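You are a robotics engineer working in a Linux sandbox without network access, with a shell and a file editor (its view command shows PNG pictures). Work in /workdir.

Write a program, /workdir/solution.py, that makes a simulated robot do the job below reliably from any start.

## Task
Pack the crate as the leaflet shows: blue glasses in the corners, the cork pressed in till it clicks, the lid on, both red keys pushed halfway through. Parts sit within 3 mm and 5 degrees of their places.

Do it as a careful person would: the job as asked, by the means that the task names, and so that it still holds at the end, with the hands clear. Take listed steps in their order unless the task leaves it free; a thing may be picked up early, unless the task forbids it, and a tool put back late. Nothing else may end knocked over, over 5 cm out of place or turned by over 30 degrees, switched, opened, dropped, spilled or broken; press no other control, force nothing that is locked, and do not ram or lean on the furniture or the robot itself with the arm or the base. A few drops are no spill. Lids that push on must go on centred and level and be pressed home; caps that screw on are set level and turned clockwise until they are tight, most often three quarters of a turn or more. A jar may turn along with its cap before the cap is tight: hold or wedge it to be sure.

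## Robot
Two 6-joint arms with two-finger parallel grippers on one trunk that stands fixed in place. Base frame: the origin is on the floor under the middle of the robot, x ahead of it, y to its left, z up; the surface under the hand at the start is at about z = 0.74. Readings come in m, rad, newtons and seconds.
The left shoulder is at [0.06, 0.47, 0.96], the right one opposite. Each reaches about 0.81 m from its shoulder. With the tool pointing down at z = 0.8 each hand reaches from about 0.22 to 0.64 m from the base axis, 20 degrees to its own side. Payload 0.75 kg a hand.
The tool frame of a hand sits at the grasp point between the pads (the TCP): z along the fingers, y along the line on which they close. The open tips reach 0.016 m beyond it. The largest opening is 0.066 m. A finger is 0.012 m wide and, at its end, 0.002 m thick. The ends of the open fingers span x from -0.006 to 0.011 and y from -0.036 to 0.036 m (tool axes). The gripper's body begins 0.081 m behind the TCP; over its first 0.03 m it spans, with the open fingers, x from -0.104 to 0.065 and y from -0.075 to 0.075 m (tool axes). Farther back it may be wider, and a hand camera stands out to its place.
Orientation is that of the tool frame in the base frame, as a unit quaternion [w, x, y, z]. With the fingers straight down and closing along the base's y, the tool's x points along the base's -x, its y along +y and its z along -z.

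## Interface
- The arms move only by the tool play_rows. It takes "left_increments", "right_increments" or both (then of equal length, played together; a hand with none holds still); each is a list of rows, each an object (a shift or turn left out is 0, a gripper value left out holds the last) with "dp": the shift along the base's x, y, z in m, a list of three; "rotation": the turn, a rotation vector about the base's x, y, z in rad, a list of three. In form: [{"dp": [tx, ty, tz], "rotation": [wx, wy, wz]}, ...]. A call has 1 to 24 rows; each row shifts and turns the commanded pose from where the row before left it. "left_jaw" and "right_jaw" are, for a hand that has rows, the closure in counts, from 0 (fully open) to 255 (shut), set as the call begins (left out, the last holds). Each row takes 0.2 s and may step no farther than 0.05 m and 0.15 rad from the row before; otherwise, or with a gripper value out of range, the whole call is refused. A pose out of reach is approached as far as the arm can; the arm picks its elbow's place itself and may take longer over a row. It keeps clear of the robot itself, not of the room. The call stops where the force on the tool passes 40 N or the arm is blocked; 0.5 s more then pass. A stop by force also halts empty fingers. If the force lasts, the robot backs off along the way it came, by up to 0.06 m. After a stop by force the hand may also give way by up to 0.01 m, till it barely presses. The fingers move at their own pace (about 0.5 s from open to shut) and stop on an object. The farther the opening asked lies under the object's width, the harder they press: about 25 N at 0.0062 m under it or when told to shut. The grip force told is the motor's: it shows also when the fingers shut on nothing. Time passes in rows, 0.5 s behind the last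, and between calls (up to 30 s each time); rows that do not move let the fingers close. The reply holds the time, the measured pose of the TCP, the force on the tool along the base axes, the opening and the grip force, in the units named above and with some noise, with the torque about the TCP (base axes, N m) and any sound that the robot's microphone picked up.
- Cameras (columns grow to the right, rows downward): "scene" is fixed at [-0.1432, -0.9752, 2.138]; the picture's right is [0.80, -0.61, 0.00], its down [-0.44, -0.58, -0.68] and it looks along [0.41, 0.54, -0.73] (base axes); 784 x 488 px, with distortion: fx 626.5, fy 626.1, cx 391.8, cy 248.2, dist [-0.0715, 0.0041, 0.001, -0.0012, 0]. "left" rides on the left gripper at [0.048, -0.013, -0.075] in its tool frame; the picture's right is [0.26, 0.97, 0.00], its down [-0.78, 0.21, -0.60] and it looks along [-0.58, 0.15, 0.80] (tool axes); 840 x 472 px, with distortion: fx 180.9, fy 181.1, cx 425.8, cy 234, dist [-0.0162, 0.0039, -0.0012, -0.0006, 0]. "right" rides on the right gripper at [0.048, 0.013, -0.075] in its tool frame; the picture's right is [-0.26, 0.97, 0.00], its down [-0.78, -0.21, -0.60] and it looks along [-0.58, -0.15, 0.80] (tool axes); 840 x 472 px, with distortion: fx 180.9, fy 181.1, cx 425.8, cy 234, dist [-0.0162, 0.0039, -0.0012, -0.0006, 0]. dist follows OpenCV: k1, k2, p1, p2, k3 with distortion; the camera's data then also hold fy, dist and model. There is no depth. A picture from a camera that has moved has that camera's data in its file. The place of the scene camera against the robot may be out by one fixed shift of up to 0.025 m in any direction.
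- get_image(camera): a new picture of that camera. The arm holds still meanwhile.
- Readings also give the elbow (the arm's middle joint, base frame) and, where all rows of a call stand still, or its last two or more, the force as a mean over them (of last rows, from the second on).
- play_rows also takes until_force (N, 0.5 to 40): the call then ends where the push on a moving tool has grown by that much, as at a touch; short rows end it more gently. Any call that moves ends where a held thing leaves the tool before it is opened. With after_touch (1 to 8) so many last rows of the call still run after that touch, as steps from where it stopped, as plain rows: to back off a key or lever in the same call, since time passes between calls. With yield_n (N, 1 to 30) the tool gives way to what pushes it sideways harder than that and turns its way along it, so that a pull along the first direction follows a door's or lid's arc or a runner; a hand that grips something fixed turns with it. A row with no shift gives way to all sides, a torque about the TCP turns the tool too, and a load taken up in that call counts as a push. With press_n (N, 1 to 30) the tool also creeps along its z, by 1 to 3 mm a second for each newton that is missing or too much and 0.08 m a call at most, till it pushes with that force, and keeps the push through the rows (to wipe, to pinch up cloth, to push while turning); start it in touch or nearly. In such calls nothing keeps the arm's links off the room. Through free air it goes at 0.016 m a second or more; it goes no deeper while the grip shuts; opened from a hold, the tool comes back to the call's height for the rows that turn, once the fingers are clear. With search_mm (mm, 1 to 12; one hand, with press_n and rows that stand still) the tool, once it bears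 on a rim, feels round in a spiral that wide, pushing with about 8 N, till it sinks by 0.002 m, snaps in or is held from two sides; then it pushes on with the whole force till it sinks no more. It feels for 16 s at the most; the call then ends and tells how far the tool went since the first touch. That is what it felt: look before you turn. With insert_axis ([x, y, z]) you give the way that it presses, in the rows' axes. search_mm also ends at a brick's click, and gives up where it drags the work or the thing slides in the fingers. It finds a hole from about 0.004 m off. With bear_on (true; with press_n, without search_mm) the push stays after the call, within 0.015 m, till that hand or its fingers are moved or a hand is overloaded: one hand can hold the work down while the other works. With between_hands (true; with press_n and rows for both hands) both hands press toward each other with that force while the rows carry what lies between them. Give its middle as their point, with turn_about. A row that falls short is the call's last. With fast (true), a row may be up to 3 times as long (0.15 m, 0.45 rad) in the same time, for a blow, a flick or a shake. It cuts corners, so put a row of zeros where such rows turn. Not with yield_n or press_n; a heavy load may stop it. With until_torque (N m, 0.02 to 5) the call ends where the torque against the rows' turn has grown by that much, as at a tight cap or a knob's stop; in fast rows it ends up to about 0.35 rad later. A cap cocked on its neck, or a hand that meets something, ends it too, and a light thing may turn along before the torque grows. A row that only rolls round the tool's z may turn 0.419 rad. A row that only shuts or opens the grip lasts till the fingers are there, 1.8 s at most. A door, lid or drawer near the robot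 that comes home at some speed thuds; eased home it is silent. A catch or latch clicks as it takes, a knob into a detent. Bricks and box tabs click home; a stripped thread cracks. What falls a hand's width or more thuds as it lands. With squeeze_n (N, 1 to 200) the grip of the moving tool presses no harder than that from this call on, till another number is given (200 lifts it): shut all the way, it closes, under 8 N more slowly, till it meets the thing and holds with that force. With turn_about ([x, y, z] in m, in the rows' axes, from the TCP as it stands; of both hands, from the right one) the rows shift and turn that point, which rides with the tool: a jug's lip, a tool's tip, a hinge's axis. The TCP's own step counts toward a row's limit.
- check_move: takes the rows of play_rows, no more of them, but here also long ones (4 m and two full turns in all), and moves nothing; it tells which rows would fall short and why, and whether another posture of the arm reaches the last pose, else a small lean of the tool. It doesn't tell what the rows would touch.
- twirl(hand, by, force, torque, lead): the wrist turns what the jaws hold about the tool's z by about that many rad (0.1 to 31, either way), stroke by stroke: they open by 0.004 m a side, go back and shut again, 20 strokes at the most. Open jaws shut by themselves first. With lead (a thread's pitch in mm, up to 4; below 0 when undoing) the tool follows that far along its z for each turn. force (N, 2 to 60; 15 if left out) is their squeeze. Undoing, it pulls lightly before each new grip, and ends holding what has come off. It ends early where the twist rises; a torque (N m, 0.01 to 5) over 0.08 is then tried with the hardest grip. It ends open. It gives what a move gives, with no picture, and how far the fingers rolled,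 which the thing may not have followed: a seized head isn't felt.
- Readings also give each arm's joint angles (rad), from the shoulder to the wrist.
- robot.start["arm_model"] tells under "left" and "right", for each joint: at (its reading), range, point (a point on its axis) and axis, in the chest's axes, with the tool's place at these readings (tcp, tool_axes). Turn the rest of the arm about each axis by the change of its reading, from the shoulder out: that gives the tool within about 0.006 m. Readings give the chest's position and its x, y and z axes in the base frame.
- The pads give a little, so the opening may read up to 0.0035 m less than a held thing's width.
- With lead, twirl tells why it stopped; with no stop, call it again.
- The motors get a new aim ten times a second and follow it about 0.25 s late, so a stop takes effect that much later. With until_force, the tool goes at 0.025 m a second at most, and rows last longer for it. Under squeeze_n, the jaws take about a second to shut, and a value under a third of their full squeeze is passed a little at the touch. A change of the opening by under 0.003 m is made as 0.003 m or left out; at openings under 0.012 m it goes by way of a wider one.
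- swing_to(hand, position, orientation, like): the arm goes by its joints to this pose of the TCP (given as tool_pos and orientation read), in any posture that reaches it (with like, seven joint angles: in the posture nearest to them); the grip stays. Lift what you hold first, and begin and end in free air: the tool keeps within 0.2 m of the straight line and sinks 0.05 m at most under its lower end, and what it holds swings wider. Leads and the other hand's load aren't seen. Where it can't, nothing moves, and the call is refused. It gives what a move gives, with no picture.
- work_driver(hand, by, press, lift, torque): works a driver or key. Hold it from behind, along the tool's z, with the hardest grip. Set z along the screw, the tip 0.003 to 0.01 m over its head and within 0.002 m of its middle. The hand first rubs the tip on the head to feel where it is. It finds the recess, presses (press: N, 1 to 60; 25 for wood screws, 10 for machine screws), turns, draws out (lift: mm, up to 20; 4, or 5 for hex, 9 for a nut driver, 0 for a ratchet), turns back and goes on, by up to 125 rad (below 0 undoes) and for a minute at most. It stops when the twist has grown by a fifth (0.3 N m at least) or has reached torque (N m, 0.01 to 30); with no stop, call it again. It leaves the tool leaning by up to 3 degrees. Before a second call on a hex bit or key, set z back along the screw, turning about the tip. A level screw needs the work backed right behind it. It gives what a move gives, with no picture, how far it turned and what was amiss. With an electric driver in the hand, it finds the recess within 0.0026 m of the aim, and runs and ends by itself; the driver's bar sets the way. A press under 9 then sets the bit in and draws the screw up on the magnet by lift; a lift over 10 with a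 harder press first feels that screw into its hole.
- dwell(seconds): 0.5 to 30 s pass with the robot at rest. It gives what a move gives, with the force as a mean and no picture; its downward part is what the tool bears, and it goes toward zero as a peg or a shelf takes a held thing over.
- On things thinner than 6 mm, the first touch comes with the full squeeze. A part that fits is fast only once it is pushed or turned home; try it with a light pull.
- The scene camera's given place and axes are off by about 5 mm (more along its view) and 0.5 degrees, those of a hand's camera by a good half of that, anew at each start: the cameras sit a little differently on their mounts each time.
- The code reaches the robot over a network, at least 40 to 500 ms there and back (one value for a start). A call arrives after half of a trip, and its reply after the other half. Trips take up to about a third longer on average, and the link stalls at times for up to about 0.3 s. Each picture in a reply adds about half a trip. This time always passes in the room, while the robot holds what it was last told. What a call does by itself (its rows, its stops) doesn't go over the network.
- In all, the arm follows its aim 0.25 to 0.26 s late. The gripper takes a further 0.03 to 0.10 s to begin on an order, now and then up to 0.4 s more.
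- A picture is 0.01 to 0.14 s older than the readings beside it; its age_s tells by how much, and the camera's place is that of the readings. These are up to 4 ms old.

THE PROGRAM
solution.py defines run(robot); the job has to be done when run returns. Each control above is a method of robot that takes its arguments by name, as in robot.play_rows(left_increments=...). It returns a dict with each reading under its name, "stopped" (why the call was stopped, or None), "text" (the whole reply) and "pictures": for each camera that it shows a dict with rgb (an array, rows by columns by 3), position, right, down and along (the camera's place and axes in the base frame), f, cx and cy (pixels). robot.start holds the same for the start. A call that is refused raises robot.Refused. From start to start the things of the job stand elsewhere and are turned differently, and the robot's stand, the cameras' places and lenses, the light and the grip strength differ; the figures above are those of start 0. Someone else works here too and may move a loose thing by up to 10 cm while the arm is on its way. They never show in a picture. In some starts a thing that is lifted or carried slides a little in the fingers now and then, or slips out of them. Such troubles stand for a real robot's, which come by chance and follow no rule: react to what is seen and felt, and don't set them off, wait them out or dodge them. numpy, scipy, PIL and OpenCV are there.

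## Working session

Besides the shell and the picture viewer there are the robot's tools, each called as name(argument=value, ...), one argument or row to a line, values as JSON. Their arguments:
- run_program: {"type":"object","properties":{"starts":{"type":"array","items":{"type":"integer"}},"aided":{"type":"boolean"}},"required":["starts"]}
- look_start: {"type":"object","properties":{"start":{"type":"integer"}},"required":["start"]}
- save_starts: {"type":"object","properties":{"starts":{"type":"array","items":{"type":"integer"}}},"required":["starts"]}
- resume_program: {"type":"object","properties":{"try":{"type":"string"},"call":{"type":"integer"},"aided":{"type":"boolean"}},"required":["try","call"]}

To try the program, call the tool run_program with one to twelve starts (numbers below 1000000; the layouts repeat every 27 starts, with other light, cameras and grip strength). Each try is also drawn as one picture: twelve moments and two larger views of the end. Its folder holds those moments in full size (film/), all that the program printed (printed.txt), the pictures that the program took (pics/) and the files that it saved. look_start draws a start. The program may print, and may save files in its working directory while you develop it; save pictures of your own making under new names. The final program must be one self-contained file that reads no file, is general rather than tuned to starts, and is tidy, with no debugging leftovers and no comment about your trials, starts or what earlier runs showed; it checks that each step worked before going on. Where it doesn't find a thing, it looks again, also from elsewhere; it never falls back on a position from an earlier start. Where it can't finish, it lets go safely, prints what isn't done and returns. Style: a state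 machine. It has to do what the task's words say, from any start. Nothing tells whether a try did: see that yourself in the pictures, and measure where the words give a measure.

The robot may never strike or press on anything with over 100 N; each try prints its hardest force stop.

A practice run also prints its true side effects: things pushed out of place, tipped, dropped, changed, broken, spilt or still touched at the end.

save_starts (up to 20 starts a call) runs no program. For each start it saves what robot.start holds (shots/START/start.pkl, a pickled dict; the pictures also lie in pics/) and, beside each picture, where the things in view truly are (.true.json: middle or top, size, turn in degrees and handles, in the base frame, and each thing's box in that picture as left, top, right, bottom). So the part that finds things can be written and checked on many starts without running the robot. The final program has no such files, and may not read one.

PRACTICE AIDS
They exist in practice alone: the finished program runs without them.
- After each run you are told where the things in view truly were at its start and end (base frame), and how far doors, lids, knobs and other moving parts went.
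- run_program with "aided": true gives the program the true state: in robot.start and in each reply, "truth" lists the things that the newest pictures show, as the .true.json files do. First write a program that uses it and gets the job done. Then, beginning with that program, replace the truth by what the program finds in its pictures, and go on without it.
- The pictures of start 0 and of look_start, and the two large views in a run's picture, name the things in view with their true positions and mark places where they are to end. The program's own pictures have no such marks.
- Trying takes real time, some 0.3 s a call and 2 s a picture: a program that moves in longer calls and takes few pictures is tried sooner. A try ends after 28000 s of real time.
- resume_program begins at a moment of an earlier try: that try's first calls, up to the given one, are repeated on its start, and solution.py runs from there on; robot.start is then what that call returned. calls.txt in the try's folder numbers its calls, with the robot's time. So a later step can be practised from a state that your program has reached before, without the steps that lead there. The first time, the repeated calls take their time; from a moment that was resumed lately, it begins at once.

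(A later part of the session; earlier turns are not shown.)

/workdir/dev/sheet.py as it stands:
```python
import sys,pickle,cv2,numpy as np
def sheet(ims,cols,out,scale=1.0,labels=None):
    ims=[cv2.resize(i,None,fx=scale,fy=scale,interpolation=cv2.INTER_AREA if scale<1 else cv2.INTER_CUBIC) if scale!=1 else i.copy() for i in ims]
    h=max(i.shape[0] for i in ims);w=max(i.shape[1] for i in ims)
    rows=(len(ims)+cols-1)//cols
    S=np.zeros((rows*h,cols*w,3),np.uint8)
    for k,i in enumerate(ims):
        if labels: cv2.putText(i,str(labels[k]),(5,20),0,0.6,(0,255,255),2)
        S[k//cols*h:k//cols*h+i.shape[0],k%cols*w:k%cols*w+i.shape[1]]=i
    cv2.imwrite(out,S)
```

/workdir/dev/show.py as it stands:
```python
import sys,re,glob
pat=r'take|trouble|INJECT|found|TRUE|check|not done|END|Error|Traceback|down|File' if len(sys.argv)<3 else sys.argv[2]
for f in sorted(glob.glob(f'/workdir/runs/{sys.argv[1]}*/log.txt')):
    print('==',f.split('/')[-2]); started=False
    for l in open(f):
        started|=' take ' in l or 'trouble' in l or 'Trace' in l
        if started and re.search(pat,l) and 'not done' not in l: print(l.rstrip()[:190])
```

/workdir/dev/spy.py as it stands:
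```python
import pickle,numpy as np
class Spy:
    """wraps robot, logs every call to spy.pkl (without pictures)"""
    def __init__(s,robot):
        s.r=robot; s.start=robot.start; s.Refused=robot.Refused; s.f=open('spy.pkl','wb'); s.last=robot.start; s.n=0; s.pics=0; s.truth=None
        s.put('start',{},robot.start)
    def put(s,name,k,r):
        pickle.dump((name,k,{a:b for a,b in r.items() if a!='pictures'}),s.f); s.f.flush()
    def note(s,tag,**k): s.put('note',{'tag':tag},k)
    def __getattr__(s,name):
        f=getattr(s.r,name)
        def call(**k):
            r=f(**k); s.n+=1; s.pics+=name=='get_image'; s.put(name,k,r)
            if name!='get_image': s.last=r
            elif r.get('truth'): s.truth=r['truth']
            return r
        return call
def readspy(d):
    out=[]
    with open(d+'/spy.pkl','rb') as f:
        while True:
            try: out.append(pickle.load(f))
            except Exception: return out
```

```bash
cd /workdir && cat src/g_world.py src/i_scout.py
```

```text
# ---------------------------------------------------------------- what stands on the table

WOOD, BROWN = Tint(29, 14, 0.27, 0.12), Tint(19, 18, 0.14, 0.08)
RED, GREEN, BLUE, ORANGE = Tint(3, 11, 0.38, 0.15), Tint(130, 22, 0.3, 0.1), Tint(228, 22, 0.25, 0.15), Tint(22, 14, 0.42, 0.25)


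def resting(shape, degrees):
    """The pose in which a shape, tipped about its y axis, touches a level top with its middle over the origin."""
    pose = frame(rotation=about_y(degrees * DEG))
    return shifted(pose, -apply(pose, shape.middle) * (1, 1, 0) - apply(pose, shape.vertices)[:, 2].min() * EZ)


def is_tipped(pose):
    return bool(tilt_of(pose) > 25 * DEG)


def is_inverted(pose):
    return bool(tilt_of(pose) > 155 * DEG)


def nearest_alike(kind, pose, like):
    """Of the poses that fill a place, the one turned most nearly like another."""
    angle = yaw_of(inverse(pose) @ like)
    return pose @ flat(0, 0, 0, angle - wrap(angle, kind.period) if kind.period else angle)


def squared(kind, pose):
    """Of the poses that look the same, one that is upright or tipped about its y axis."""
    if kind.shape is KEY and pose[2, 2] < 0:
        pose = pose @ frame(rotation=about_y(np.pi))
    downward = frame(rotation=about_y(np.pi if is_inverted(pose) else np.pi / 2))
    return nearest_alike(kind, pose, downward) if is_tipped(pose) else pose


class Kind:
    """A sort of thing. `period` is the turn after which it looks the same, 0 if round; `tips` are the tilts at which it can lie.

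    `proof` is the share of its edges that must show for it to count as found, and the share of its tint that it then needs.
    `doubles` are the turns about its middle by which a fit may be wrong and still look nearly right.
    """

    def __init__(self, name, shape, tint, period, tips=(), wobble=0.7 * DEG, proof=(0.44, 0.52), tight=False, doubles=((180, 0, 0),)):
        self.name, self.shape, self.tint, self.period = name, shape, tint, period
        self.wobble, self.proof, self.tight = wobble, proof, tight
        self.spread = np.array([7 * MM, 7 * MM, 2.5 * MM, wobble, wobble, 6 * DEG if period else 0.1 * DEG])
        self.rests = [resting(shape, degrees) for degrees in (0, *tips)]
        self.doubles = [frame(shape.middle, turn(np.array(degrees) * DEG)) @ frame(-shape.middle) for degrees in doubles]

    def tinted(self, match):
        """Whether a match has enough of the tint; the better its edges, the less will do."""
        return match.tint > max(self.proof[1] - 1.3 * (match.support - self.proof[0]), 0.3)

    def guesses(self, pose):
        return [pose] + [squared(self, pose @ double) for double in self.doubles]


class Kinds:
    crate = Kind("crate", CRATE, WOOD, np.pi, doubles=[(0, 0, 90)])
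    rack = Kind("rack", RACK, WOOD, 2 * np.pi, doubles=[(0, 0, 90), (0, 0, 180), (0, 0, -90)])
    stand = Kind("stand", STAND, None, 2 * np.pi)
    tray = Kind("tray", TRAY, None, np.pi)
    leaflet = Kind("leaflet", LEAFLET, None, 2 * np.pi)
    slots_up = Kind("divider with its slots up", SLOTS_UP, None, np.pi, [45, 90], 2 * DEG, (0.63, 0), tight=True)
    slots_down = Kind("divider with its slots down", SLOTS_DOWN, None, np.pi, [45, 90], 2 * DEG, (0.63, 0), tight=True)
    flask = Kind("flask", FLASK, GREEN, 0, [90], 8 * DEG)
    corked = Kind("corked flask", CORKED, GREEN, 0, [90], 4 * DEG)
    cork = Kind("cork", CORK, BROWN, 0, [61, 90], 4 * DEG, (0.63, 0.7))
    blue = Kind("blue glass", GLASS, BLUE, 0, [87.4])
    orange = Kind("orange glass", GLASS, ORANGE, 0, [87.4])
    lid = Kind("lid", LID, WOOD, np.pi, proof=(0.58, 0.4), tight=True, doubles=[(0, 0, 90)])
    key = Kind("key", KEY, RED, np.pi, [90], 7 * DEG, (0.6, 0.8), doubles=[(0, 90, 0)])


Part = namedtuple("Part", "shape pose")


class Thing:
    """One thing, at a pose relative to what carries it: an arm, another thing or the room."""

    def __init__(self, kind, local, parent=None):
        self.kind, self.shape, self.local, self.parent = kind, kind.shape, local, parent
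        self.grasp = self.origin = None  # how and where it was last taken
        self.place = None  # the place in the crate that it fills

    @property
    def pose(self):
        return self.local if self.parent is None else self.parent.pose @ self.local

    @property
    def middle(self):
        return apply(self.pose, self.shape.middle)

    @property
    def tight(self):
        """Whether it sits in the slots of another thing."""
        return self.kind.tight and isinstance(self.parent, Thing) and tilt_of(self.local) < 6 * DEG

    def put(self, pose, parent=None):
        self.local, self.parent = pose if parent is None else inverse(parent.pose) @ pose, parent


def gap(shape, pose, other, other_pose, most):
    """The distance between two shapes, up to `most`."""
    between = inverse(pose) @ other_pose
    if size(apply(between, other.middle) - shape.middle) < shape.radius + other.radius + most:
        for solid, points in ((shape, apply(between, other.wire)), (other, apply(inverse(between), shape.wire))):
            points = points[((points > solid.low - most) & (points < solid.high + most)).all(1)]
            if len(points):
                most = min(most, solid.distance(points).min())
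    return most


def foot(shape, pose):
    """The height of a shape's lowest point."""
    return apply(pose, shape.vertices)[:, 2].min()


def shown(view, shape, pose, others):
    """The share of a shape that a view shows."""
    return view.shows(apply(inverse(view.pose) @ pose, shape.cloud[0]), in_view(view, others)).mean()


def in_view(view, things):
    """Things as shapes with poses in a camera's axes."""
    back = inverse(view.pose)
    return [(thing.shape, back @ thing.pose) for thing in things]


def paleness(view, seen, others):
    """From -1 to 1, whether a cork's plug looks paler than its head, as it should; 0 where one of them is hidden."""
    lights = []
    for part, cover in ((CORK_PLUG, CORK_HEAD), (CORK_HEAD, CORK_PLUG)):
        points = apply(seen, part.cloud[0])
        points = points[view.shows(points, [*others, (cover, seen)])]
        if len(points) < 8:
            return 0.0
        lights.append(view.sample(view.project(points)[None]).mean())
    return np.clip((lights[0] / (lights[1] + 1e-3) - 1.8) / 0.3, -1, 1)


def novelty(view, shape, seen, others):
    """The share of a shape's edges that a view shows, leaving out those that other shapes account for."""
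    trace = Trace(view, shape, seen, others, 3.0)
    if trace.count < 3:
        return 0.0
    trace.search(seen, 2)
    weights = trace.pull(np.zeros(trace.count), 0.8)[1]
    for other, pose in others:
        known = Trace(view, other, pose, others, 2.0) if gap(shape, seen, other, pose, 0.1) < 0.1 else None
        if known and known.count:
            known.locate(pose)
            apart = trace.origin[:, None] - known.origin
            along = (abs((apart * known.normal).sum(2)) < 1.5) & (abs(trace.tangent @ known.tangent.T) > 0.9)
            weights[(along & (np.linalg.norm(apart, axis=2) < 3)).any(1)] = 0
    return weights.sum() / trace.weight.sum()


Match = namedtuple("Match", "pose support tint count views paleness")


def merit(match):
    return match.support * min(match.tint + 0.3, 1) + 0.25 * match.paleness


class Chart(Picture):
    """The table seen from straight above, pieced together from views."""

    CELL, CORNER, CELLS = 3 * MM, np.array([0.15, -0.66]), (250, 440)

    def __init__(self, views, level=TABLE + 16 * MM):
        self.level, self.places = level, self.CORNER + self.CELL * np.moveaxis(np.indices(self.CELLS), 0, -1)
        points = np.dstack([self.places, np.full(self.CELLS, level)]).reshape(-1, 3)
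        colour, total = np.full((len(points), 3), 5e-7), np.full(len(points), 1e-6)
        for view in views:
            seen = apply(inverse(view.pose), points)
            weight = ((view.pose[2, 3] - level) / (seen * seen).sum(1)) ** 4
            good = weight > 0.5
            good[good] = np.concatenate([view.shows(some) for some in np.array_split(seen[good], 8)])
            colour += (weight * good)[:, None] * view.sample(view.project(seen).reshape(*self.CELLS, 2)).reshape(-1, 3)
            total += weight * good
        super().__init__((colour / total[:, None]).reshape(*self.CELLS, 3).astype(np.float32))

    def footprint(self, points, middle, cells):
        """The outline of points, filled, in a picture whose corner lies at `middle` less half its size."""
        image = np.zeros(cells, np.uint8)
        corners = ((points[:, :2] - middle) / self.CELL + np.array(cells) // 2)[:, ::-1]
        cv2.fillConvexPoly(image, cv2.convexHull((corners * 16).round().astype(np.int32)), 255, cv2.LINE_AA, 4)
        return image.astype(np.float32) / 255

    def seeds(self, kind, rest, taken, count, over=()):
        """Poses at which the chart has the kind's tint and outline: away from the taken things, and over some others."""
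        yaws = np.arange(0, np.pi if is_tipped(rest) else kind.period + 1e-9, 10 * DEG)
        free = (np.linalg.norm(abs(self.places) - SHOULDER[:2], axis=2) < 0.7 + 2 * kind.shape.radius).astype(np.float32)
        for thing in (*taken, *over):
            covered = self.footprint(apply(thing.pose, thing.shape.vertices), self.places[self.CELLS[0] // 2, self.CELLS[1] // 2], self.CELLS)
            free *= covered if thing in over else 1 - covered
        stain, grain, scores = self.stain(kind.tint or WOOD) * free, self.grain(0.7) * free[..., None], []
        vivid = 0.4 if kind.tint is BROWN else 1
        for yaw in yaws:
            inner = self.footprint(apply(flat(0, 0, 0, yaw) @ rest, kind.shape.vertices), 0, [2 * int(kind.shape.radius / self.CELL) + 13] * 2)
            outer = cv2.dilate(inner, np.ones((9, 9))) - cv2.dilate(inner, np.ones((3, 3)))
            rim = Picture(np.dstack([inner] * 3)).grain(0.7)
            rim = rim / np.linalg.norm(rim, axis=2).sum()
            scores.append(cv2.filter2D(stain, -1, vivid * (inner / inner.sum() - 0.6 * vivid * outer / outer.sum()))
                          + sum(cv2.filter2D(grain[..., k], -1, 1.5 * rim[..., k]) for k in range(2)))
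        scores, seeds = np.array(scores), []
        while len(seeds) < count and scores.max() > 0.3 * vivid:
            k, row, column = np.unravel_index(scores.argmax(), scores.shape)
            seeds.append(flat(*self.places[row, column], yaw=yaws[k]) @ rest)
            near = np.linalg.norm(self.places - self.places[row, column], axis=2) < 0.8 * kind.shape.radius
            scores[:, near] = 0
        return seeds


class World:
    """The things that have been found."""

    def __init__(self):
        self.things = [Thing(Kinds.stand, flat(0, 0))]

    def all(self, *kinds):
        return [thing for thing in self.things if thing.kind in kinds]

    def one(self, kind):
        return next(iter(self.all(kind)), None)

    def add(self, kind, pose, parent=None):
        self.things.append(Thing(kind, pose, parent))
        return self.things[-1]

    def apart_from(self, *things):
        return [thing for thing in self.things if thing not in things]

    def load(self, arm):
        return next((thing for thing in self.things if thing.parent is arm), None)

    def missing(self, places):
        """How many things of each kind have yet to be found for these places, the largest kinds first."""
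        kinds = sorted({place.kind for place in places}, key=lambda kind: (-kind.shape.radius, kind.name))
        counts = {kind: sum(place.kind is kind for place in places) - sum(not thing.place for thing in self.all(kind)) for kind in kinds}
        return {kind: count for kind, count in counts.items() if count > 0}

    def under(self, point):
        """The crate or the rack, if a point lies over it."""
        return next((base for base in self.all(Kinds.crate, Kinds.rack) if (abs(apply(inverse(base.pose), point)[:2]) < base.shape.high[:2]).all()), None)

    def whole(self, thing, without=None):
        """A thing and those that sit tightly in it, and a kind for what they make together."""
        group = [thing] + [other for other in self.things if other.parent is thing and other.tight and other is not without]
        kind = copy(thing.kind)
        if group[1:]:
            kind.shape = joined([(thing.shape, np.eye(4))] + [(other.shape, other.local) for other in group[1:]])
        return group, kind

    def match(self, kind, pose, views, spread, others, most=4):
        """Fits a thing near a pose to the views that show it best."""
        centre = frame(apply(pose, kind.shape.middle))
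        sights = []
        for view in views:
            back, share = inverse(view.pose), shown(view, kind.shape, pose, others)
            if share > 0.15:
                sight = view, kind.shape, back @ centre, inverse(centre) @ pose, in_view(view, others)
                sights.append((share / size(centre[:3, 3] - view.pose[:3, 3]) ** 2, sight))
        sights = [sight for _, sight in sorted(sights, key=lambda entry: -entry[0])[:most]]
        if not sights:
            return Match(pose, 0.0, 0.0, 0, [], 0.0)
        fit = refit(sights, 1.5 * spread, hunt(sights, spread, kind.tint, 300)[[0, 6]], (4, 2.5, 2))
        pose = centre @ nudge(fit.x) @ inverse(centre) @ pose
        tint, sights = 1.0, [(view, outer @ nudge(fit.x) @ inner, around) for view, _, outer, inner, around in sights]
        if kind.tint:
            patches = [(Patch(view, kind.shape, kind.tint, seen, around), seen) for view, seen, around in sights]
            tint = np.average([patch.means(seen[None])[0][0] for patch, seen in patches], weights=[patch.share + 1e-6 for patch, _ in patches])
        pale = paleness(*sights[0]) if kind.shape is CORK and tilt_of(pose) > 135 * DEG else 0.0
        return Match(pose, fit.support, tint, fit.count, [view for view, _, _ in sights], pale)

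    def tumbled(self, kind, middle, views, others):
        """Matches of a small thing about a point, in every way that it can lie on its side."""
        spread = np.repeat([4 * MM, 10 * DEG], 3)
        poses = [flat(0, 0, 0, yaw) @ rest for rest in kind.rests[1:] for yaw in np.arange(8) * np.pi / 4]
        matches = [self.match(kind, shifted(pose, middle - apply(pose, kind.shape.middle)), views, spread, others) for pose in poses]
        return [self.match(kind, match.pose, views, spread / 2, others) for match in sorted(matches, key=merit)[-4:]]

    def evidence(self, kind, match):
        """The share of a match's edges that show and are not those of known things; 0 if it floats or cuts into something."""
        space = min([foot(kind.shape, match.pose) - TABLE] + [gap(kind.shape, match.pose, other.shape, other.pose, 0.02) for other in self.things])
        shares = (novelty(view, kind.shape, inverse(view.pose) @ match.pose, in_view(view, self.things)) for view in match.views[:2])
        return np.mean(list(shares)) if -6 * MM < space < 10 * MM else 0.0

    def candidates(self, kind, chart, views, count, others, rough=False):
< truncated lines 290-304 >
...hing.shape, thing.pose) < chart.level < thing.middle[2] - 4 * MM]
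        for rest in kind.rests:
            for seed in chart.seeds(kind, rest, taken, count, self.all(Kinds.crate) if ground > TABLE + MM else ()):
                seed[2, 3] += ground - TABLE + 4 * MM
                for guess in [seed, seed @ inverse(rest) @ flat(0, 0, 0, np.pi) @ rest] if is_tipped(rest) else kind.guesses(seed):
                    match = self.match(kind, guess, views, np.repeat([8 * MM, 12 * DEG], 3), self.things)
                    matches.append(self.match(kind, match.pose, views, np.repeat([3 * MM, 4 * DEG], 3), self.things))
        return [match for match in matches if match.count > 90 and match.tint > 0.7
                and max(shown(view, kind.shape, match.pose, self.things) for view in match.views) > 0.6]
# ---------------------------------------------------------------- finding things

OUTLOOKS = ((0.6, 0.38), (0.33, 0.34), (0.33, 0.06), (0.55, 0.05))
RACKED = [(kind, frame((x * MM, 0, BOARD * MM))) for kind, x in zip([Kinds.slots_up] * 2 + [Kinds.slots_down] * 2, RACK_SLOTS)]


def note(*words):
    print(*words)


def levelled(pose):
    return flat(*pose[:2, 3], TABLE, yaw_of(pose))


def settled(pose):
    """The pose turned so that the axis which is most nearly plumb is plumb."""
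    axis = pose[:3, abs(pose[2, :3]).argmax()]
    return stepped(pose, np.r_[0, 0, 0, np.arccos(min(abs(axis[2]), 1)) * unit(np.cross(axis * axis[2], EZ))])


class Scout:
    """Calibrates the arms, finds the things and keeps their poses up to date."""

    def __init__(self, pilot):
        self.pilot, self.arms, self.world = pilot, pilot.arms, pilot.world
        self.calibration = None
        self.effort = 0  # the more searches have failed, the more spots are tried, and the less proof will do

    def look_over(self, arm, turned=0.0):
        """Views of an arm's half of the table."""
        return [view for x, y in OUTLOOKS for view in self.pilot.look_at(arm, (x, y * arm.side, TABLE), 0.28, turned * arm.side)]

    def look_round(self, arm, point, turned):
        """Views of the table round a point."""
        if size((point - arm.shoulder)[:2]) > 0.72:
            return []
        target = np.array([*point[:2], TABLE]) + 0.05 * about_z(arm.heading(point))[:, 0]
        return [view for aside in (-30 * DEG, 30 * DEG) for view in self.pilot.look_at(arm, target, 0.28, turned + aside)]

    # -- calibration

    def survey(self, turned):
        """Measures both arms' errors against the crate, and enters the crate, the rack and the leaflet. Gives the views."""
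        self.world.things, self.calibration, views = self.world.all(Kinds.stand), Calibration(self.arms), []
        for arm in self.arms:
            own = self.look_over(arm, turned)
            measure_mount(arm, own)
            own = [arm.place_view(view, view.joints, view.opening) for view in own]
            matches = self.world.candidates(Kinds.crate, Chart(own, TABLE + 23 * MM), own, 3, (), rough=True)
            note("crate", arm.hand, np.array([m.support * 100 for m in matches]))
            if not matches or matches[0].support < 0.6:
                raise Trouble("the crate is not in sight")
            pose, view = matches[0].pose, matches[0].views[0]
            if not self.calibration.landmarks:
                self.calibration.landmarks.append(nearest_alike(Kinds.crate, levelled(pose), np.eye(4)))
            self.sight(view, nearest_alike(Kinds.crate, pose, self.calibration.landmarks[0]), 0.3)
            tour = self.tour(arm, ((35, -30, 0), (35, 60, 20), (-35, 30, 0), (-35, -70, -20)))
            if len(tour) < 2:
                raise Trouble("the crate has been moved")
            views += own + tour
        if not (self.tour(self.arms[0], ((0, 0, 0),)) or self.tour(self.arms[0], ((20, 30, 0),))):
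            raise Trouble("the crate has been moved")
        views = [view.arm.place_view(view, view.joints, view.opening) for view in views]
        self.world.add(Kinds.crate, self.calibration.landmarks[0])
        rack = self.world.add(Kinds.rack, flat(0, 0))
        for kind, slot in RACKED:
            self.world.add(kind, slot, rack)
        if not self.refind(rack, views):
            raise Trouble("the rack is not in sight")
        self.find_leaflet(views)
        return views

    def sight(self, view, pose, doubt):
        """Adds a view of the crate near a pose to the calibration, if it shows there."""
        seen, root, fit = self.calibration.locate(view, CRATE, pose, doubt * np.r_[[5 * MM] * 3, [1.5 * DEG] * 3])
        note("sight", round(fit.support, 2), fit.x[:3] / MM, fit.x[3:] / DEG)
        if fit.support > 0.64:
            self.calibration.add(view, seen, root)
        return fit.support > 0.64

    def tour(self, arm, angles):
        """Sights the crate from several sides; gives the views that showed it."""
        views = []
        for angle in angles:
            pose = self.calibration.landmarks[-1]
            views += [view for view in self.pilot.look_at(arm, pose[:3, 3] + 0.04 * EZ, 0.22, *np.array(angle) * DEG) if self.sight(view, pose, 1.0)]
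        return views

    def recalibrate(self, crate):
        """Refines the arms' errors with the empty crate at a new place."""
        self.calibration.landmarks.append(crate.pose)
        for arm in self.arms:
            self.tour(arm, ((0, 0, 0), (30, 50, 0)))
        crate.put(self.calibration.landmarks[-1])

    # -- searching

    def find_leaflet(self, views):
        spread = np.array([25 * MM, 35 * MM, 1 * MM, 0.2 * DEG, 1 * DEG, 4 * DEG])
        x, y = self.world.one(Kinds.crate).pose[:2, 3]
        matches = [self.world.match(Kinds.leaflet, flat(x + 0.2, y + aside), views, spread, self.world.things, 6) for aside in (-0.1, 0, 0.07, 0.14, 0.21)]
        match = max(matches, key=merit)
        note("leaflet", round(match.support, 2), match.pose[:3, 3] / MM)
        if match.support > 0.5:
            self.world.add(Kinds.leaflet, match.pose)

    def find_tray(self):
        """Enters the tray, if the glasses stand in two rows of four."""
        points = np.array([thing.middle[:2] for thing in self.world.all(Kinds.blue, Kinds.orange)], np.float32)
        if len(points) > 5:
            middle, sides, angle = cv2.minAreaRect(points)
            if size(np.sort(sides) - (0.066, 0.198)) < 0.02:
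                self.world.add(Kinds.tray, flat(*middle, yaw=(angle + 90 * (sides[0] > sides[1])) * DEG))

    def refind(self, thing, views):
        """Searches the views for the crate or the rack, with what sits in it."""
        group, kind = self.world.whole(thing)
        others = [other for other in self.world.apart_from(thing) if other.parent is not thing]
        level = 16 if thing.kind is Kinds.rack else LID_TOP if group[-1].kind is Kinds.lid else WALL_TOP
        matches = self.world.candidates(kind, Chart(views, TABLE + level * MM), views, 3, others)
        note("refind", kind.name, np.array([m.support * 100 for m in matches[:5]]), matches and matches[0].pose[:3, 3] / MM)
        if matches and matches[0].support > 0.56:
            thing.put(nearest_alike(kind, levelled(matches[0].pose), thing.pose))
            return True
        return False

    def enter(self, kind, places, matches, expected=False):
        """Enters things of a kind where the matches are convincing, as long as the places lack some."""
        need = max(kind.proof[0] - min(0.03 * self.effort, 0.1), 0.42)
        for match in sorted(matches, key=merit, reverse=True):
            middle = apply(match.pose, kind.shape.middle)
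            known = [thing for thing in self.world.things if thing.kind not in (Kinds.rack, Kinds.tray)]
            if (kind in self.world.missing(places) and match.support > need - 0.1 and kind.tinted(match)
                    and all(thing.shape.distance(apply(inverse(thing.pose), [middle]))[0] > 3 * MM for thing in known)
                    and (match.support if expected else self.world.evidence(kind, match)) > need):
                self.world.add(kind, match.pose).put(squared(kind, match.pose), self.world.under(middle))
                note("found", kind.name, round(match.support, 2), round(match.tint, 2), middle / MM, round(tilt_of(match.pose) / DEG))

    def take_stock(self, views):
        """Checks the things that the views should show; forgets those that have gone, and finds the crate and the rack anew."""
        def in_sight(thing):
            others = self.world.apart_from(*self.world.whole(thing)[0])
            return any(size(thing.middle - view.pose[:3, 3]) < 0.36 and shown(view, thing.shape, thing.pose, others) > 0.4 for view in views)

        loose = [thing for thing in self.world.apart_from(*self.world.all(Kinds.stand, Kinds.tray, Kinds.leaflet)) if not (thing.place or thing.tight or thing.parent in self.arms)]
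        gone = [thing for thing in loose if in_sight(thing) and not self.track(thing, views, 1.5)]
        self.world.things = [thing for thing in self.world.things if thing not in gone or thing.kind in (Kinds.crate, Kinds.rack)]
        for thing in self.world.all(Kinds.crate, Kinds.rack):
            if thing in gone:
                self.refind(thing, views)

    def find_missing(self, places, views):
        """Looks for a thing for each place that has none yet."""
        chart, crate, rack = Chart(views), self.world.one(Kinds.crate), self.world.one(Kinds.rack)
        for kind, count in self.world.missing(places).items():
            hints = [crate.pose @ places[0].pose] * (places[0].kind is kind) + [rack.pose @ slot for other, slot in RACKED if other is kind]
            self.enter(kind, places, [self.world.match(kind, hint, views, kind.spread, self.world.things) for hint in hints], expected=True)
            if kind in self.world.missing(places):
                self.enter(kind, places, self.world.candidates(kind, chart, views, count + 4 + 2 * self.effort, self.world.things))
        if not self.world.all(Kinds.tray):
            self.find_tray()

    def find_fallen(self, places, views):
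        """Looks for missing things in any pose: on the table, and on top of the crate."""
        top = LID_TOP if any(lid.place for lid in self.world.all(Kinds.lid)) else WALL_TOP
        charts = [Chart(views, TABLE + (ground + 16) * MM) for ground in (0, top) if self.world.missing(places)]
        for kind, count in self.world.missing(places).items():
            self.enter(kind, places, [match for chart in charts for match in self.world.fallen(kind, chart, views, count + 2 + self.effort)])

    # -- measuring

    def track(self, thing, views, doubt=1.0):
        """Brings a thing's pose up to date; tells whether it is still there."""
        thing = thing.parent if thing.tight else thing
        group, kind = self.world.whole(thing)
        tipped = is_tipped(thing.pose)
        turns = [4 * DEG] * 3 if tipped else [kind.wobble / 2] * 2 + [2 * DEG if kind.period else 0.1 * DEG]
        spread = doubt * np.array([3.5 * MM, 3.5 * MM, (2.5 if tipped else 1.5) * MM, *turns])
        unsure = tipped or kind.rests[1:] and thing.parent is not self.world.one(Kinds.crate)
        others = self.world.apart_from(*group)
        matches = [self.world.match(kind, pose, views, spread, others) for pose in (kind.guesses(thing.pose) if unsure else [thing.pose])]
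        if kind.shape is CORK and max(map(merit, matches)) < 0.72:
            matches += self.world.tumbled(kind, thing.middle, views, others)
        match = max(matches, key=lambda match: merit(match) + 0.03 * (match is matches[0]))
        step = difference(match.pose, thing.pose)
        note("  track", kind.name, *[round(m.support, 2) for m in matches], "tint", round(match.tint, 2), match.count, step[:3] / MM, step[3:] / DEG)
        if match.support < (0.56 if kind.shape.radius > 0.05 else 0.42) or match.tint < (0.2 if match.support > 0.55 else 0.45):
            return False
        pose = squared(kind, match.pose)
        lies_flat = thing.kind is Kinds.key and size(difference(settled(pose), pose)[3:]) < 5 * DEG
        thing.put(settled(pose) if lies_flat else pose, thing.parent)
        return True

    def compare(self, thing, views, pivot, spread):
        """Fits a thing and the crate at once. Gives the crate's pose as the first view has it, or None if the thing does not show."""
        crate = self.world.one(Kinds.crate)
        group, whole = self.world.whole(crate, thing)
        loose = [other for other in self.world.apart_from(thing, *group) if other.parent is crate]
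        centre, pose = frame(crate.middle), thing.pose
        shift = np.array([2 * MM, 2 * MM, 1.5 * MM, 0.4 * DEG, 0.4 * DEG, 0.7 * DEG])
        hiding, about = [in_view(view, loose) for view in views], inverse(centre) @ crate.pose

        def poses(x):
            return pivot @ nudge(x[:6]) @ inverse(pivot) @ pose, centre @ nudge(x[6:12]) @ about

        def scene(x):
            mine, its = poses(x)
            parts = []
            for k, view in enumerate(views):
                back = inverse(centre @ nudge(x[12:] * k) @ inverse(centre) @ view.pose)
                a, b = (thing.shape, back @ mine), (whole.shape, back @ its)
                parts += [(view, *a, [b] + hiding[k]), (view, *b, [a] + hiding[k])]
            return parts

        def hunted(x, scale):
            """The numbers with those of the thing replaced by the outcome of a search."""
            sights = [(view, shape, seen @ inverse(pose) @ pivot, inverse(pivot) @ pose, others) for view, shape, seen, others in scene(x)[::2]]
            return np.r_[hunt(sights, scale * spread, thing.kind.tint, 300)[0], x[6:]]

        start = np.zeros(18)
        its = [(view, shape, seen @ inverse(about), about, others) for view, shape, seen, others in scene(start)[1::2]]
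        each = [hunt([sight], shift, None, 200)[0] for sight in its]
        apart, together = np.r_[start[:6], each[0], each[0] - each[-1]], np.r_[start[:6], hunt(its, shift, None, 150)[0], start[12:]]
        spreads = np.r_[1.5 * spread, 1.5 * shift, shift]
        fits = [Fit(scene, spreads, x).refine((3, 2)) for x in (start, hunted(apart, np.array([0.7, 0.5, 0.6, 0.3, 0.15, 0.2])), hunted(together, 1))]
        fit = max(fits, key=lambda fit: sum(fit.supports) - 0.03 * (fit is fits[-1])).refine((2,))
        counts = np.array([trace.count for trace in fit.traces]).reshape(-1, 2) + 1e-6
        supports = (np.reshape(fit.supports, (-1, 2)) * counts).sum(0) / counts.sum(0)
        note("  compare", *["%d/%d" % (100 * s, t.count) for s, t in zip(fit.supports, fit.traces)], *(fit.x.reshape(3, 6) / np.repeat([MM, DEG], 3)))
        if supports[1] < 0.52:
            raise Trouble("the crate is not where it was")
        if supports[0] < 0.5:
            return None
        found, seen = poses(fit.x)
        crate.put(levelled(seen))
        thing.put(found if thing.parent in self.arms else crate.pose @ inverse(seen) @ found, thing.parent)
        return seen
```

```bash
cd /workdir && cat dev/p1.py; cat dev/lib.py | head -60; python dev/show.py 019 'not where|been moved' | cut -c1-120 | head -40
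```

```text
"""plans the whole job on the true layouts with ideal moves"""
from lib import *
import sys
note=lambda *w:0
def truth(s):
    T={}
    for f in glob.glob(f'/workdir/shots/{s}/pics/*.true.json'):
        for t in json.load(open(f))['things']: T[(t['name'],tuple(t['centre']))]=t
    return list(T.values())
def make(s):
    T=truth(s); g=lambda n:[t for t in T if t['name']==n]
    st=pickle.load(open(f'/workdir/shots/{s}/start.pkl','rb')); job=Job(FakeRobot(st)); W=job.world
    P=lambda t,z=TABLE:flat(*t['centre'][:2],z,(t['yaw']+90)*DEG)
    job.crate=W.add(Kinds.crate,P(g('plywood crate')[0])); W.add(Kinds.lid,P(g('crate lid')[0]))
    rack=W.add(Kinds.rack,P(min(g('card divider'),key=lambda t:t['centre'][0]))@frame((-RACK_SLOTS[0]*MM,0,0)))
    for kind,x in zip([Kinds.slots_up]*2+[Kinds.slots_down]*2,RACK_SLOTS): W.add(kind,frame((x*MM,0,BOARD*MM)),rack)
    def add(kind,p): W.add(kind,p).put(p,W.under(p[:3,3]))
    f=g('green flask')[0]; add(Kinds.flask,P(f,f['centre'][2]-.029))
    for t in g('red lid key'): add(Kinds.key,P(t,t['centre'][2])@(frame(rotation=about_y(np.pi/2)) if 60<t['tilt']<120 else np.eye(4)))
    B=sorted(g('blue cordial glass'),key=lambda t:-t['centre'][1]); O=sorted(g('orange cordial glass'),key=lambda t:-t['centre'][1])
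    for t in B: add(Kinds.blue,P(t,.744)); add(Kinds.orange,shifted(P(t,.744),np.subtract(O[0]['centre'],B[0]['centre'])))
    add(Kinds.cork,flat(.33,.45))
    W.add(Kinds.leaflet,flat(job.crate.pose[0,3]+.235,.14))
    for a in job.arms: a.joints=a.solve(job.pilot.home(a))
    job.inspections=0; job.scout.find_tray()
    return job
if __name__=='__main__':
  for s in map(int,sys.argv[1:]):
    job=make(s); out=[]; t0=time.time()
    try:
        for _ in range(26):
            if not job.todo: break
            job.choose(); p=job.plan; tool=p.thing.pose@p.grasp.pose
            if p.cost>3 and p.thing.kind.period and p.thing.kind is not Kinds.slots_down or p.thing.kind is Kinds.lid or not p.place or p.thing.kind is Kinds.key: out.append('%s%s%s:%.1f/%d'%('' if p.place else '*',p.thing.kind.name.split()[-1],p.arm.hand[0].upper(),p.cost,np.arccos(-tool[2,2])/DEG))
            goal=p.goal
            if p.thing is job.crate and len(job.way)>1: out.append("via")
            if goal[2,2]<-.7: goal=goal@frame(rotation=about_y(np.pi))
            p.thing.put(goal,job.crate if p.place else None)
            if p.place: p.thing.place=job.todo.pop(0); job.moves=0
    except Trouble as e: out.append('TROUBLE '+str(e))
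    print(s,'%.0fs'%(time.time()-t0),*out,flush=True)
import glob
for _f in sorted(glob.glob('/workdir/src/*.py')): exec(compile(open(_f).read(),_f,'exec'),globals())
import pickle,json,os,time
from util import zoom,save,lastrun
from sheet import sheet
def loadview(path):
    path=path[:-4] if path.endswith('.png') else path
    d=json.load(open(path+'.json')); d['rgb']=cv2.imread(path+'.png')[:,:,::-1].copy(); return View(d)
def overlay(view,parts,s=3,crop=None,gamma=.7,pad=20,maxw=None):
    pts=[]
    for shape,seen,*o in parts:
        t=Trace(view,shape,seen,o[0] if o else (),spacing=3)
        if t.count: pts.append(view.project(apply(seen,t.points)))
    P=np.concatenate(pts) if pts else np.array([[420.,230]])
    if crop is None:
        a=np.maximum(P.min(0)-pad,0).astype(int); b=np.minimum(P.max(0)+pad,view.limits+1).astype(int); crop=(*a,*b)
    if maxw: s=min(maxw/(crop[2]-crop[0]),maxw*.75/(crop[3]-crop[1]))
    im=zoom((view.colour.clip(0,1)*255),*crop,s,gamma,0)
    for k,p in enumerate(pts):
        for q in p: cv2.circle(im,tuple(np.round(((q-crop[:2]+.5)*s-.5)*16).astype(int)),14,[(255,0,255),(0,255,255),(0,255,0),(255,255,0),(255,255,255)][k%5],-1,cv2.LINE_AA,4)
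    return im
def grid(name,ims,cols,labels=None): sheet([np.ascontiguousarray(i[:,:,::-1]) for i in ims],cols,f'/workdir/v/{name}.png',1.0,labels)
def fitdims(build,D,items,free=None,reaches=(4,3,2,2),mk=lambda a:Shape(*a),psp=None):
    """items: list of [view,seen]; refines seen and dims jointly"""
    D=dict(D); free=free or list(D); psp=np.r_[[.005]*3,[3*DEG]*3] if psp is None else psp
    for reach in reaches:
        S=mk(build(**D)); Sd=[mk(build(**{**D,k:D[k]+.05})) for k in free]
        H=np.eye(len(free))/3.**2; g=np.zeros(len(free)); sup=[]
        for it in items:
            v,seen=it[:2]; oth=it[2] if len(it)>2 else ()
            f=Fit(lambda x:[(v,S,seen@nudge(x),oth)],psp).refine((reach,)); seen=it[1]=seen@nudge(f.x); sup.append(f.support)
            t=Trace(v,S,seen,oth,spacing=3)
            if t.count<5: continue
            t.search(seen,reach); gap,w=t.pull(np.zeros(t.count),max(.7,reach/2.5)); eye=inverse(seen)[:3,3]
            Jp=np.array([t.offsets(seen@nudge(e*1e-5))/1e-5 for e in np.eye(6)]).T
            Jd=[]
            for s in Sd:
                E=s.outline(eye); P=E[t.index,0]+t.share[:,None]*(E[t.index,1]-E[t.index,0])
                Jd.append(((v.project(apply(seen,P))-t.origin)*t.normal).sum(1)/.05)
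            J=np.c_[Jp,np.array(Jd).T]; A=J.T@(J*w[:,None]); b=J.T@(w*gap); A[:6,:6]+=np.diag(1/psp**2)
            K=A[6:,:6]@np.linalg.inv(A[:6,:6]); H+=A[6:,6:]-K@A[:6,6:]; g+=b[6:]-K@b[:6]
        d=np.linalg.solve(H,g)
        for k,e in zip(free,d): D[k]=round(float(D[k]+e),2)
        print(reach,round(np.mean(sup),3),{k:D[k] for k in free})
    print('sd',dict(zip(free,np.sqrt(np.diag(np.linalg.inv(H))).round(2).tolist())))
    return D
from spy import readspy
np.set_printoptions(precision=2,suppress=True,linewidth=170)
class FakeRobot:
    def __init__(s,start,d='/workdir/runs/008_start6'): s.start={**start,'pictures':{h:{**json.load(open(f'{d}/pics/000_{h}.json')),'rgb':np.full((472,840,3),99,np.uint8)} for h in HANDS}}
def loadrun(d):
    """-> arms, shots [(tag,note,hand,joints,opening,png)], truth"""
    L=readspy(d); arms={h:Arm(FakeRobot(L[0][2]),h) for h in HANDS}; shots=[]; tag=None; note={}; n=0; truth={}
    pics=[p for p in sorted(glob.glob(d+'/pics/*.png'),key=lambda p:int(os.path.basename(p).split('_')[0])) if not os.path.basename(p).startswith('000')]
    for name,k,r in L:
        for t in r.get('truth',[]): truth.setdefault((t['name'],tuple(t['centre'])),t)
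        if name=='note':
            if k['tag']!='acc': tag,note=k['tag'],r
        elif name=='get_image':
            a=arms[k['camera']]; shots.append((tag,note,a.hand,a.joints,a.opening,pics[n])); n+=1
== 019_start54
== 019_start55
== 019_start56
== 019_start64
== 019_start66
 960 262 2076 trouble: the crate is not where it was
== 019_start67
 317  84  598 trouble: the flask is not where it was
 635 150 1100 trouble: the orange glass is not where it was
== 019_start71
== 019_start78
 307  77  590 trouble: the flask is not where it was
== 019_start84
 418 109  758 trouble: the blue glass is not where it was
== 019_start87
== 019_start88
  44  19  122 trouble: the key is not where it was
```

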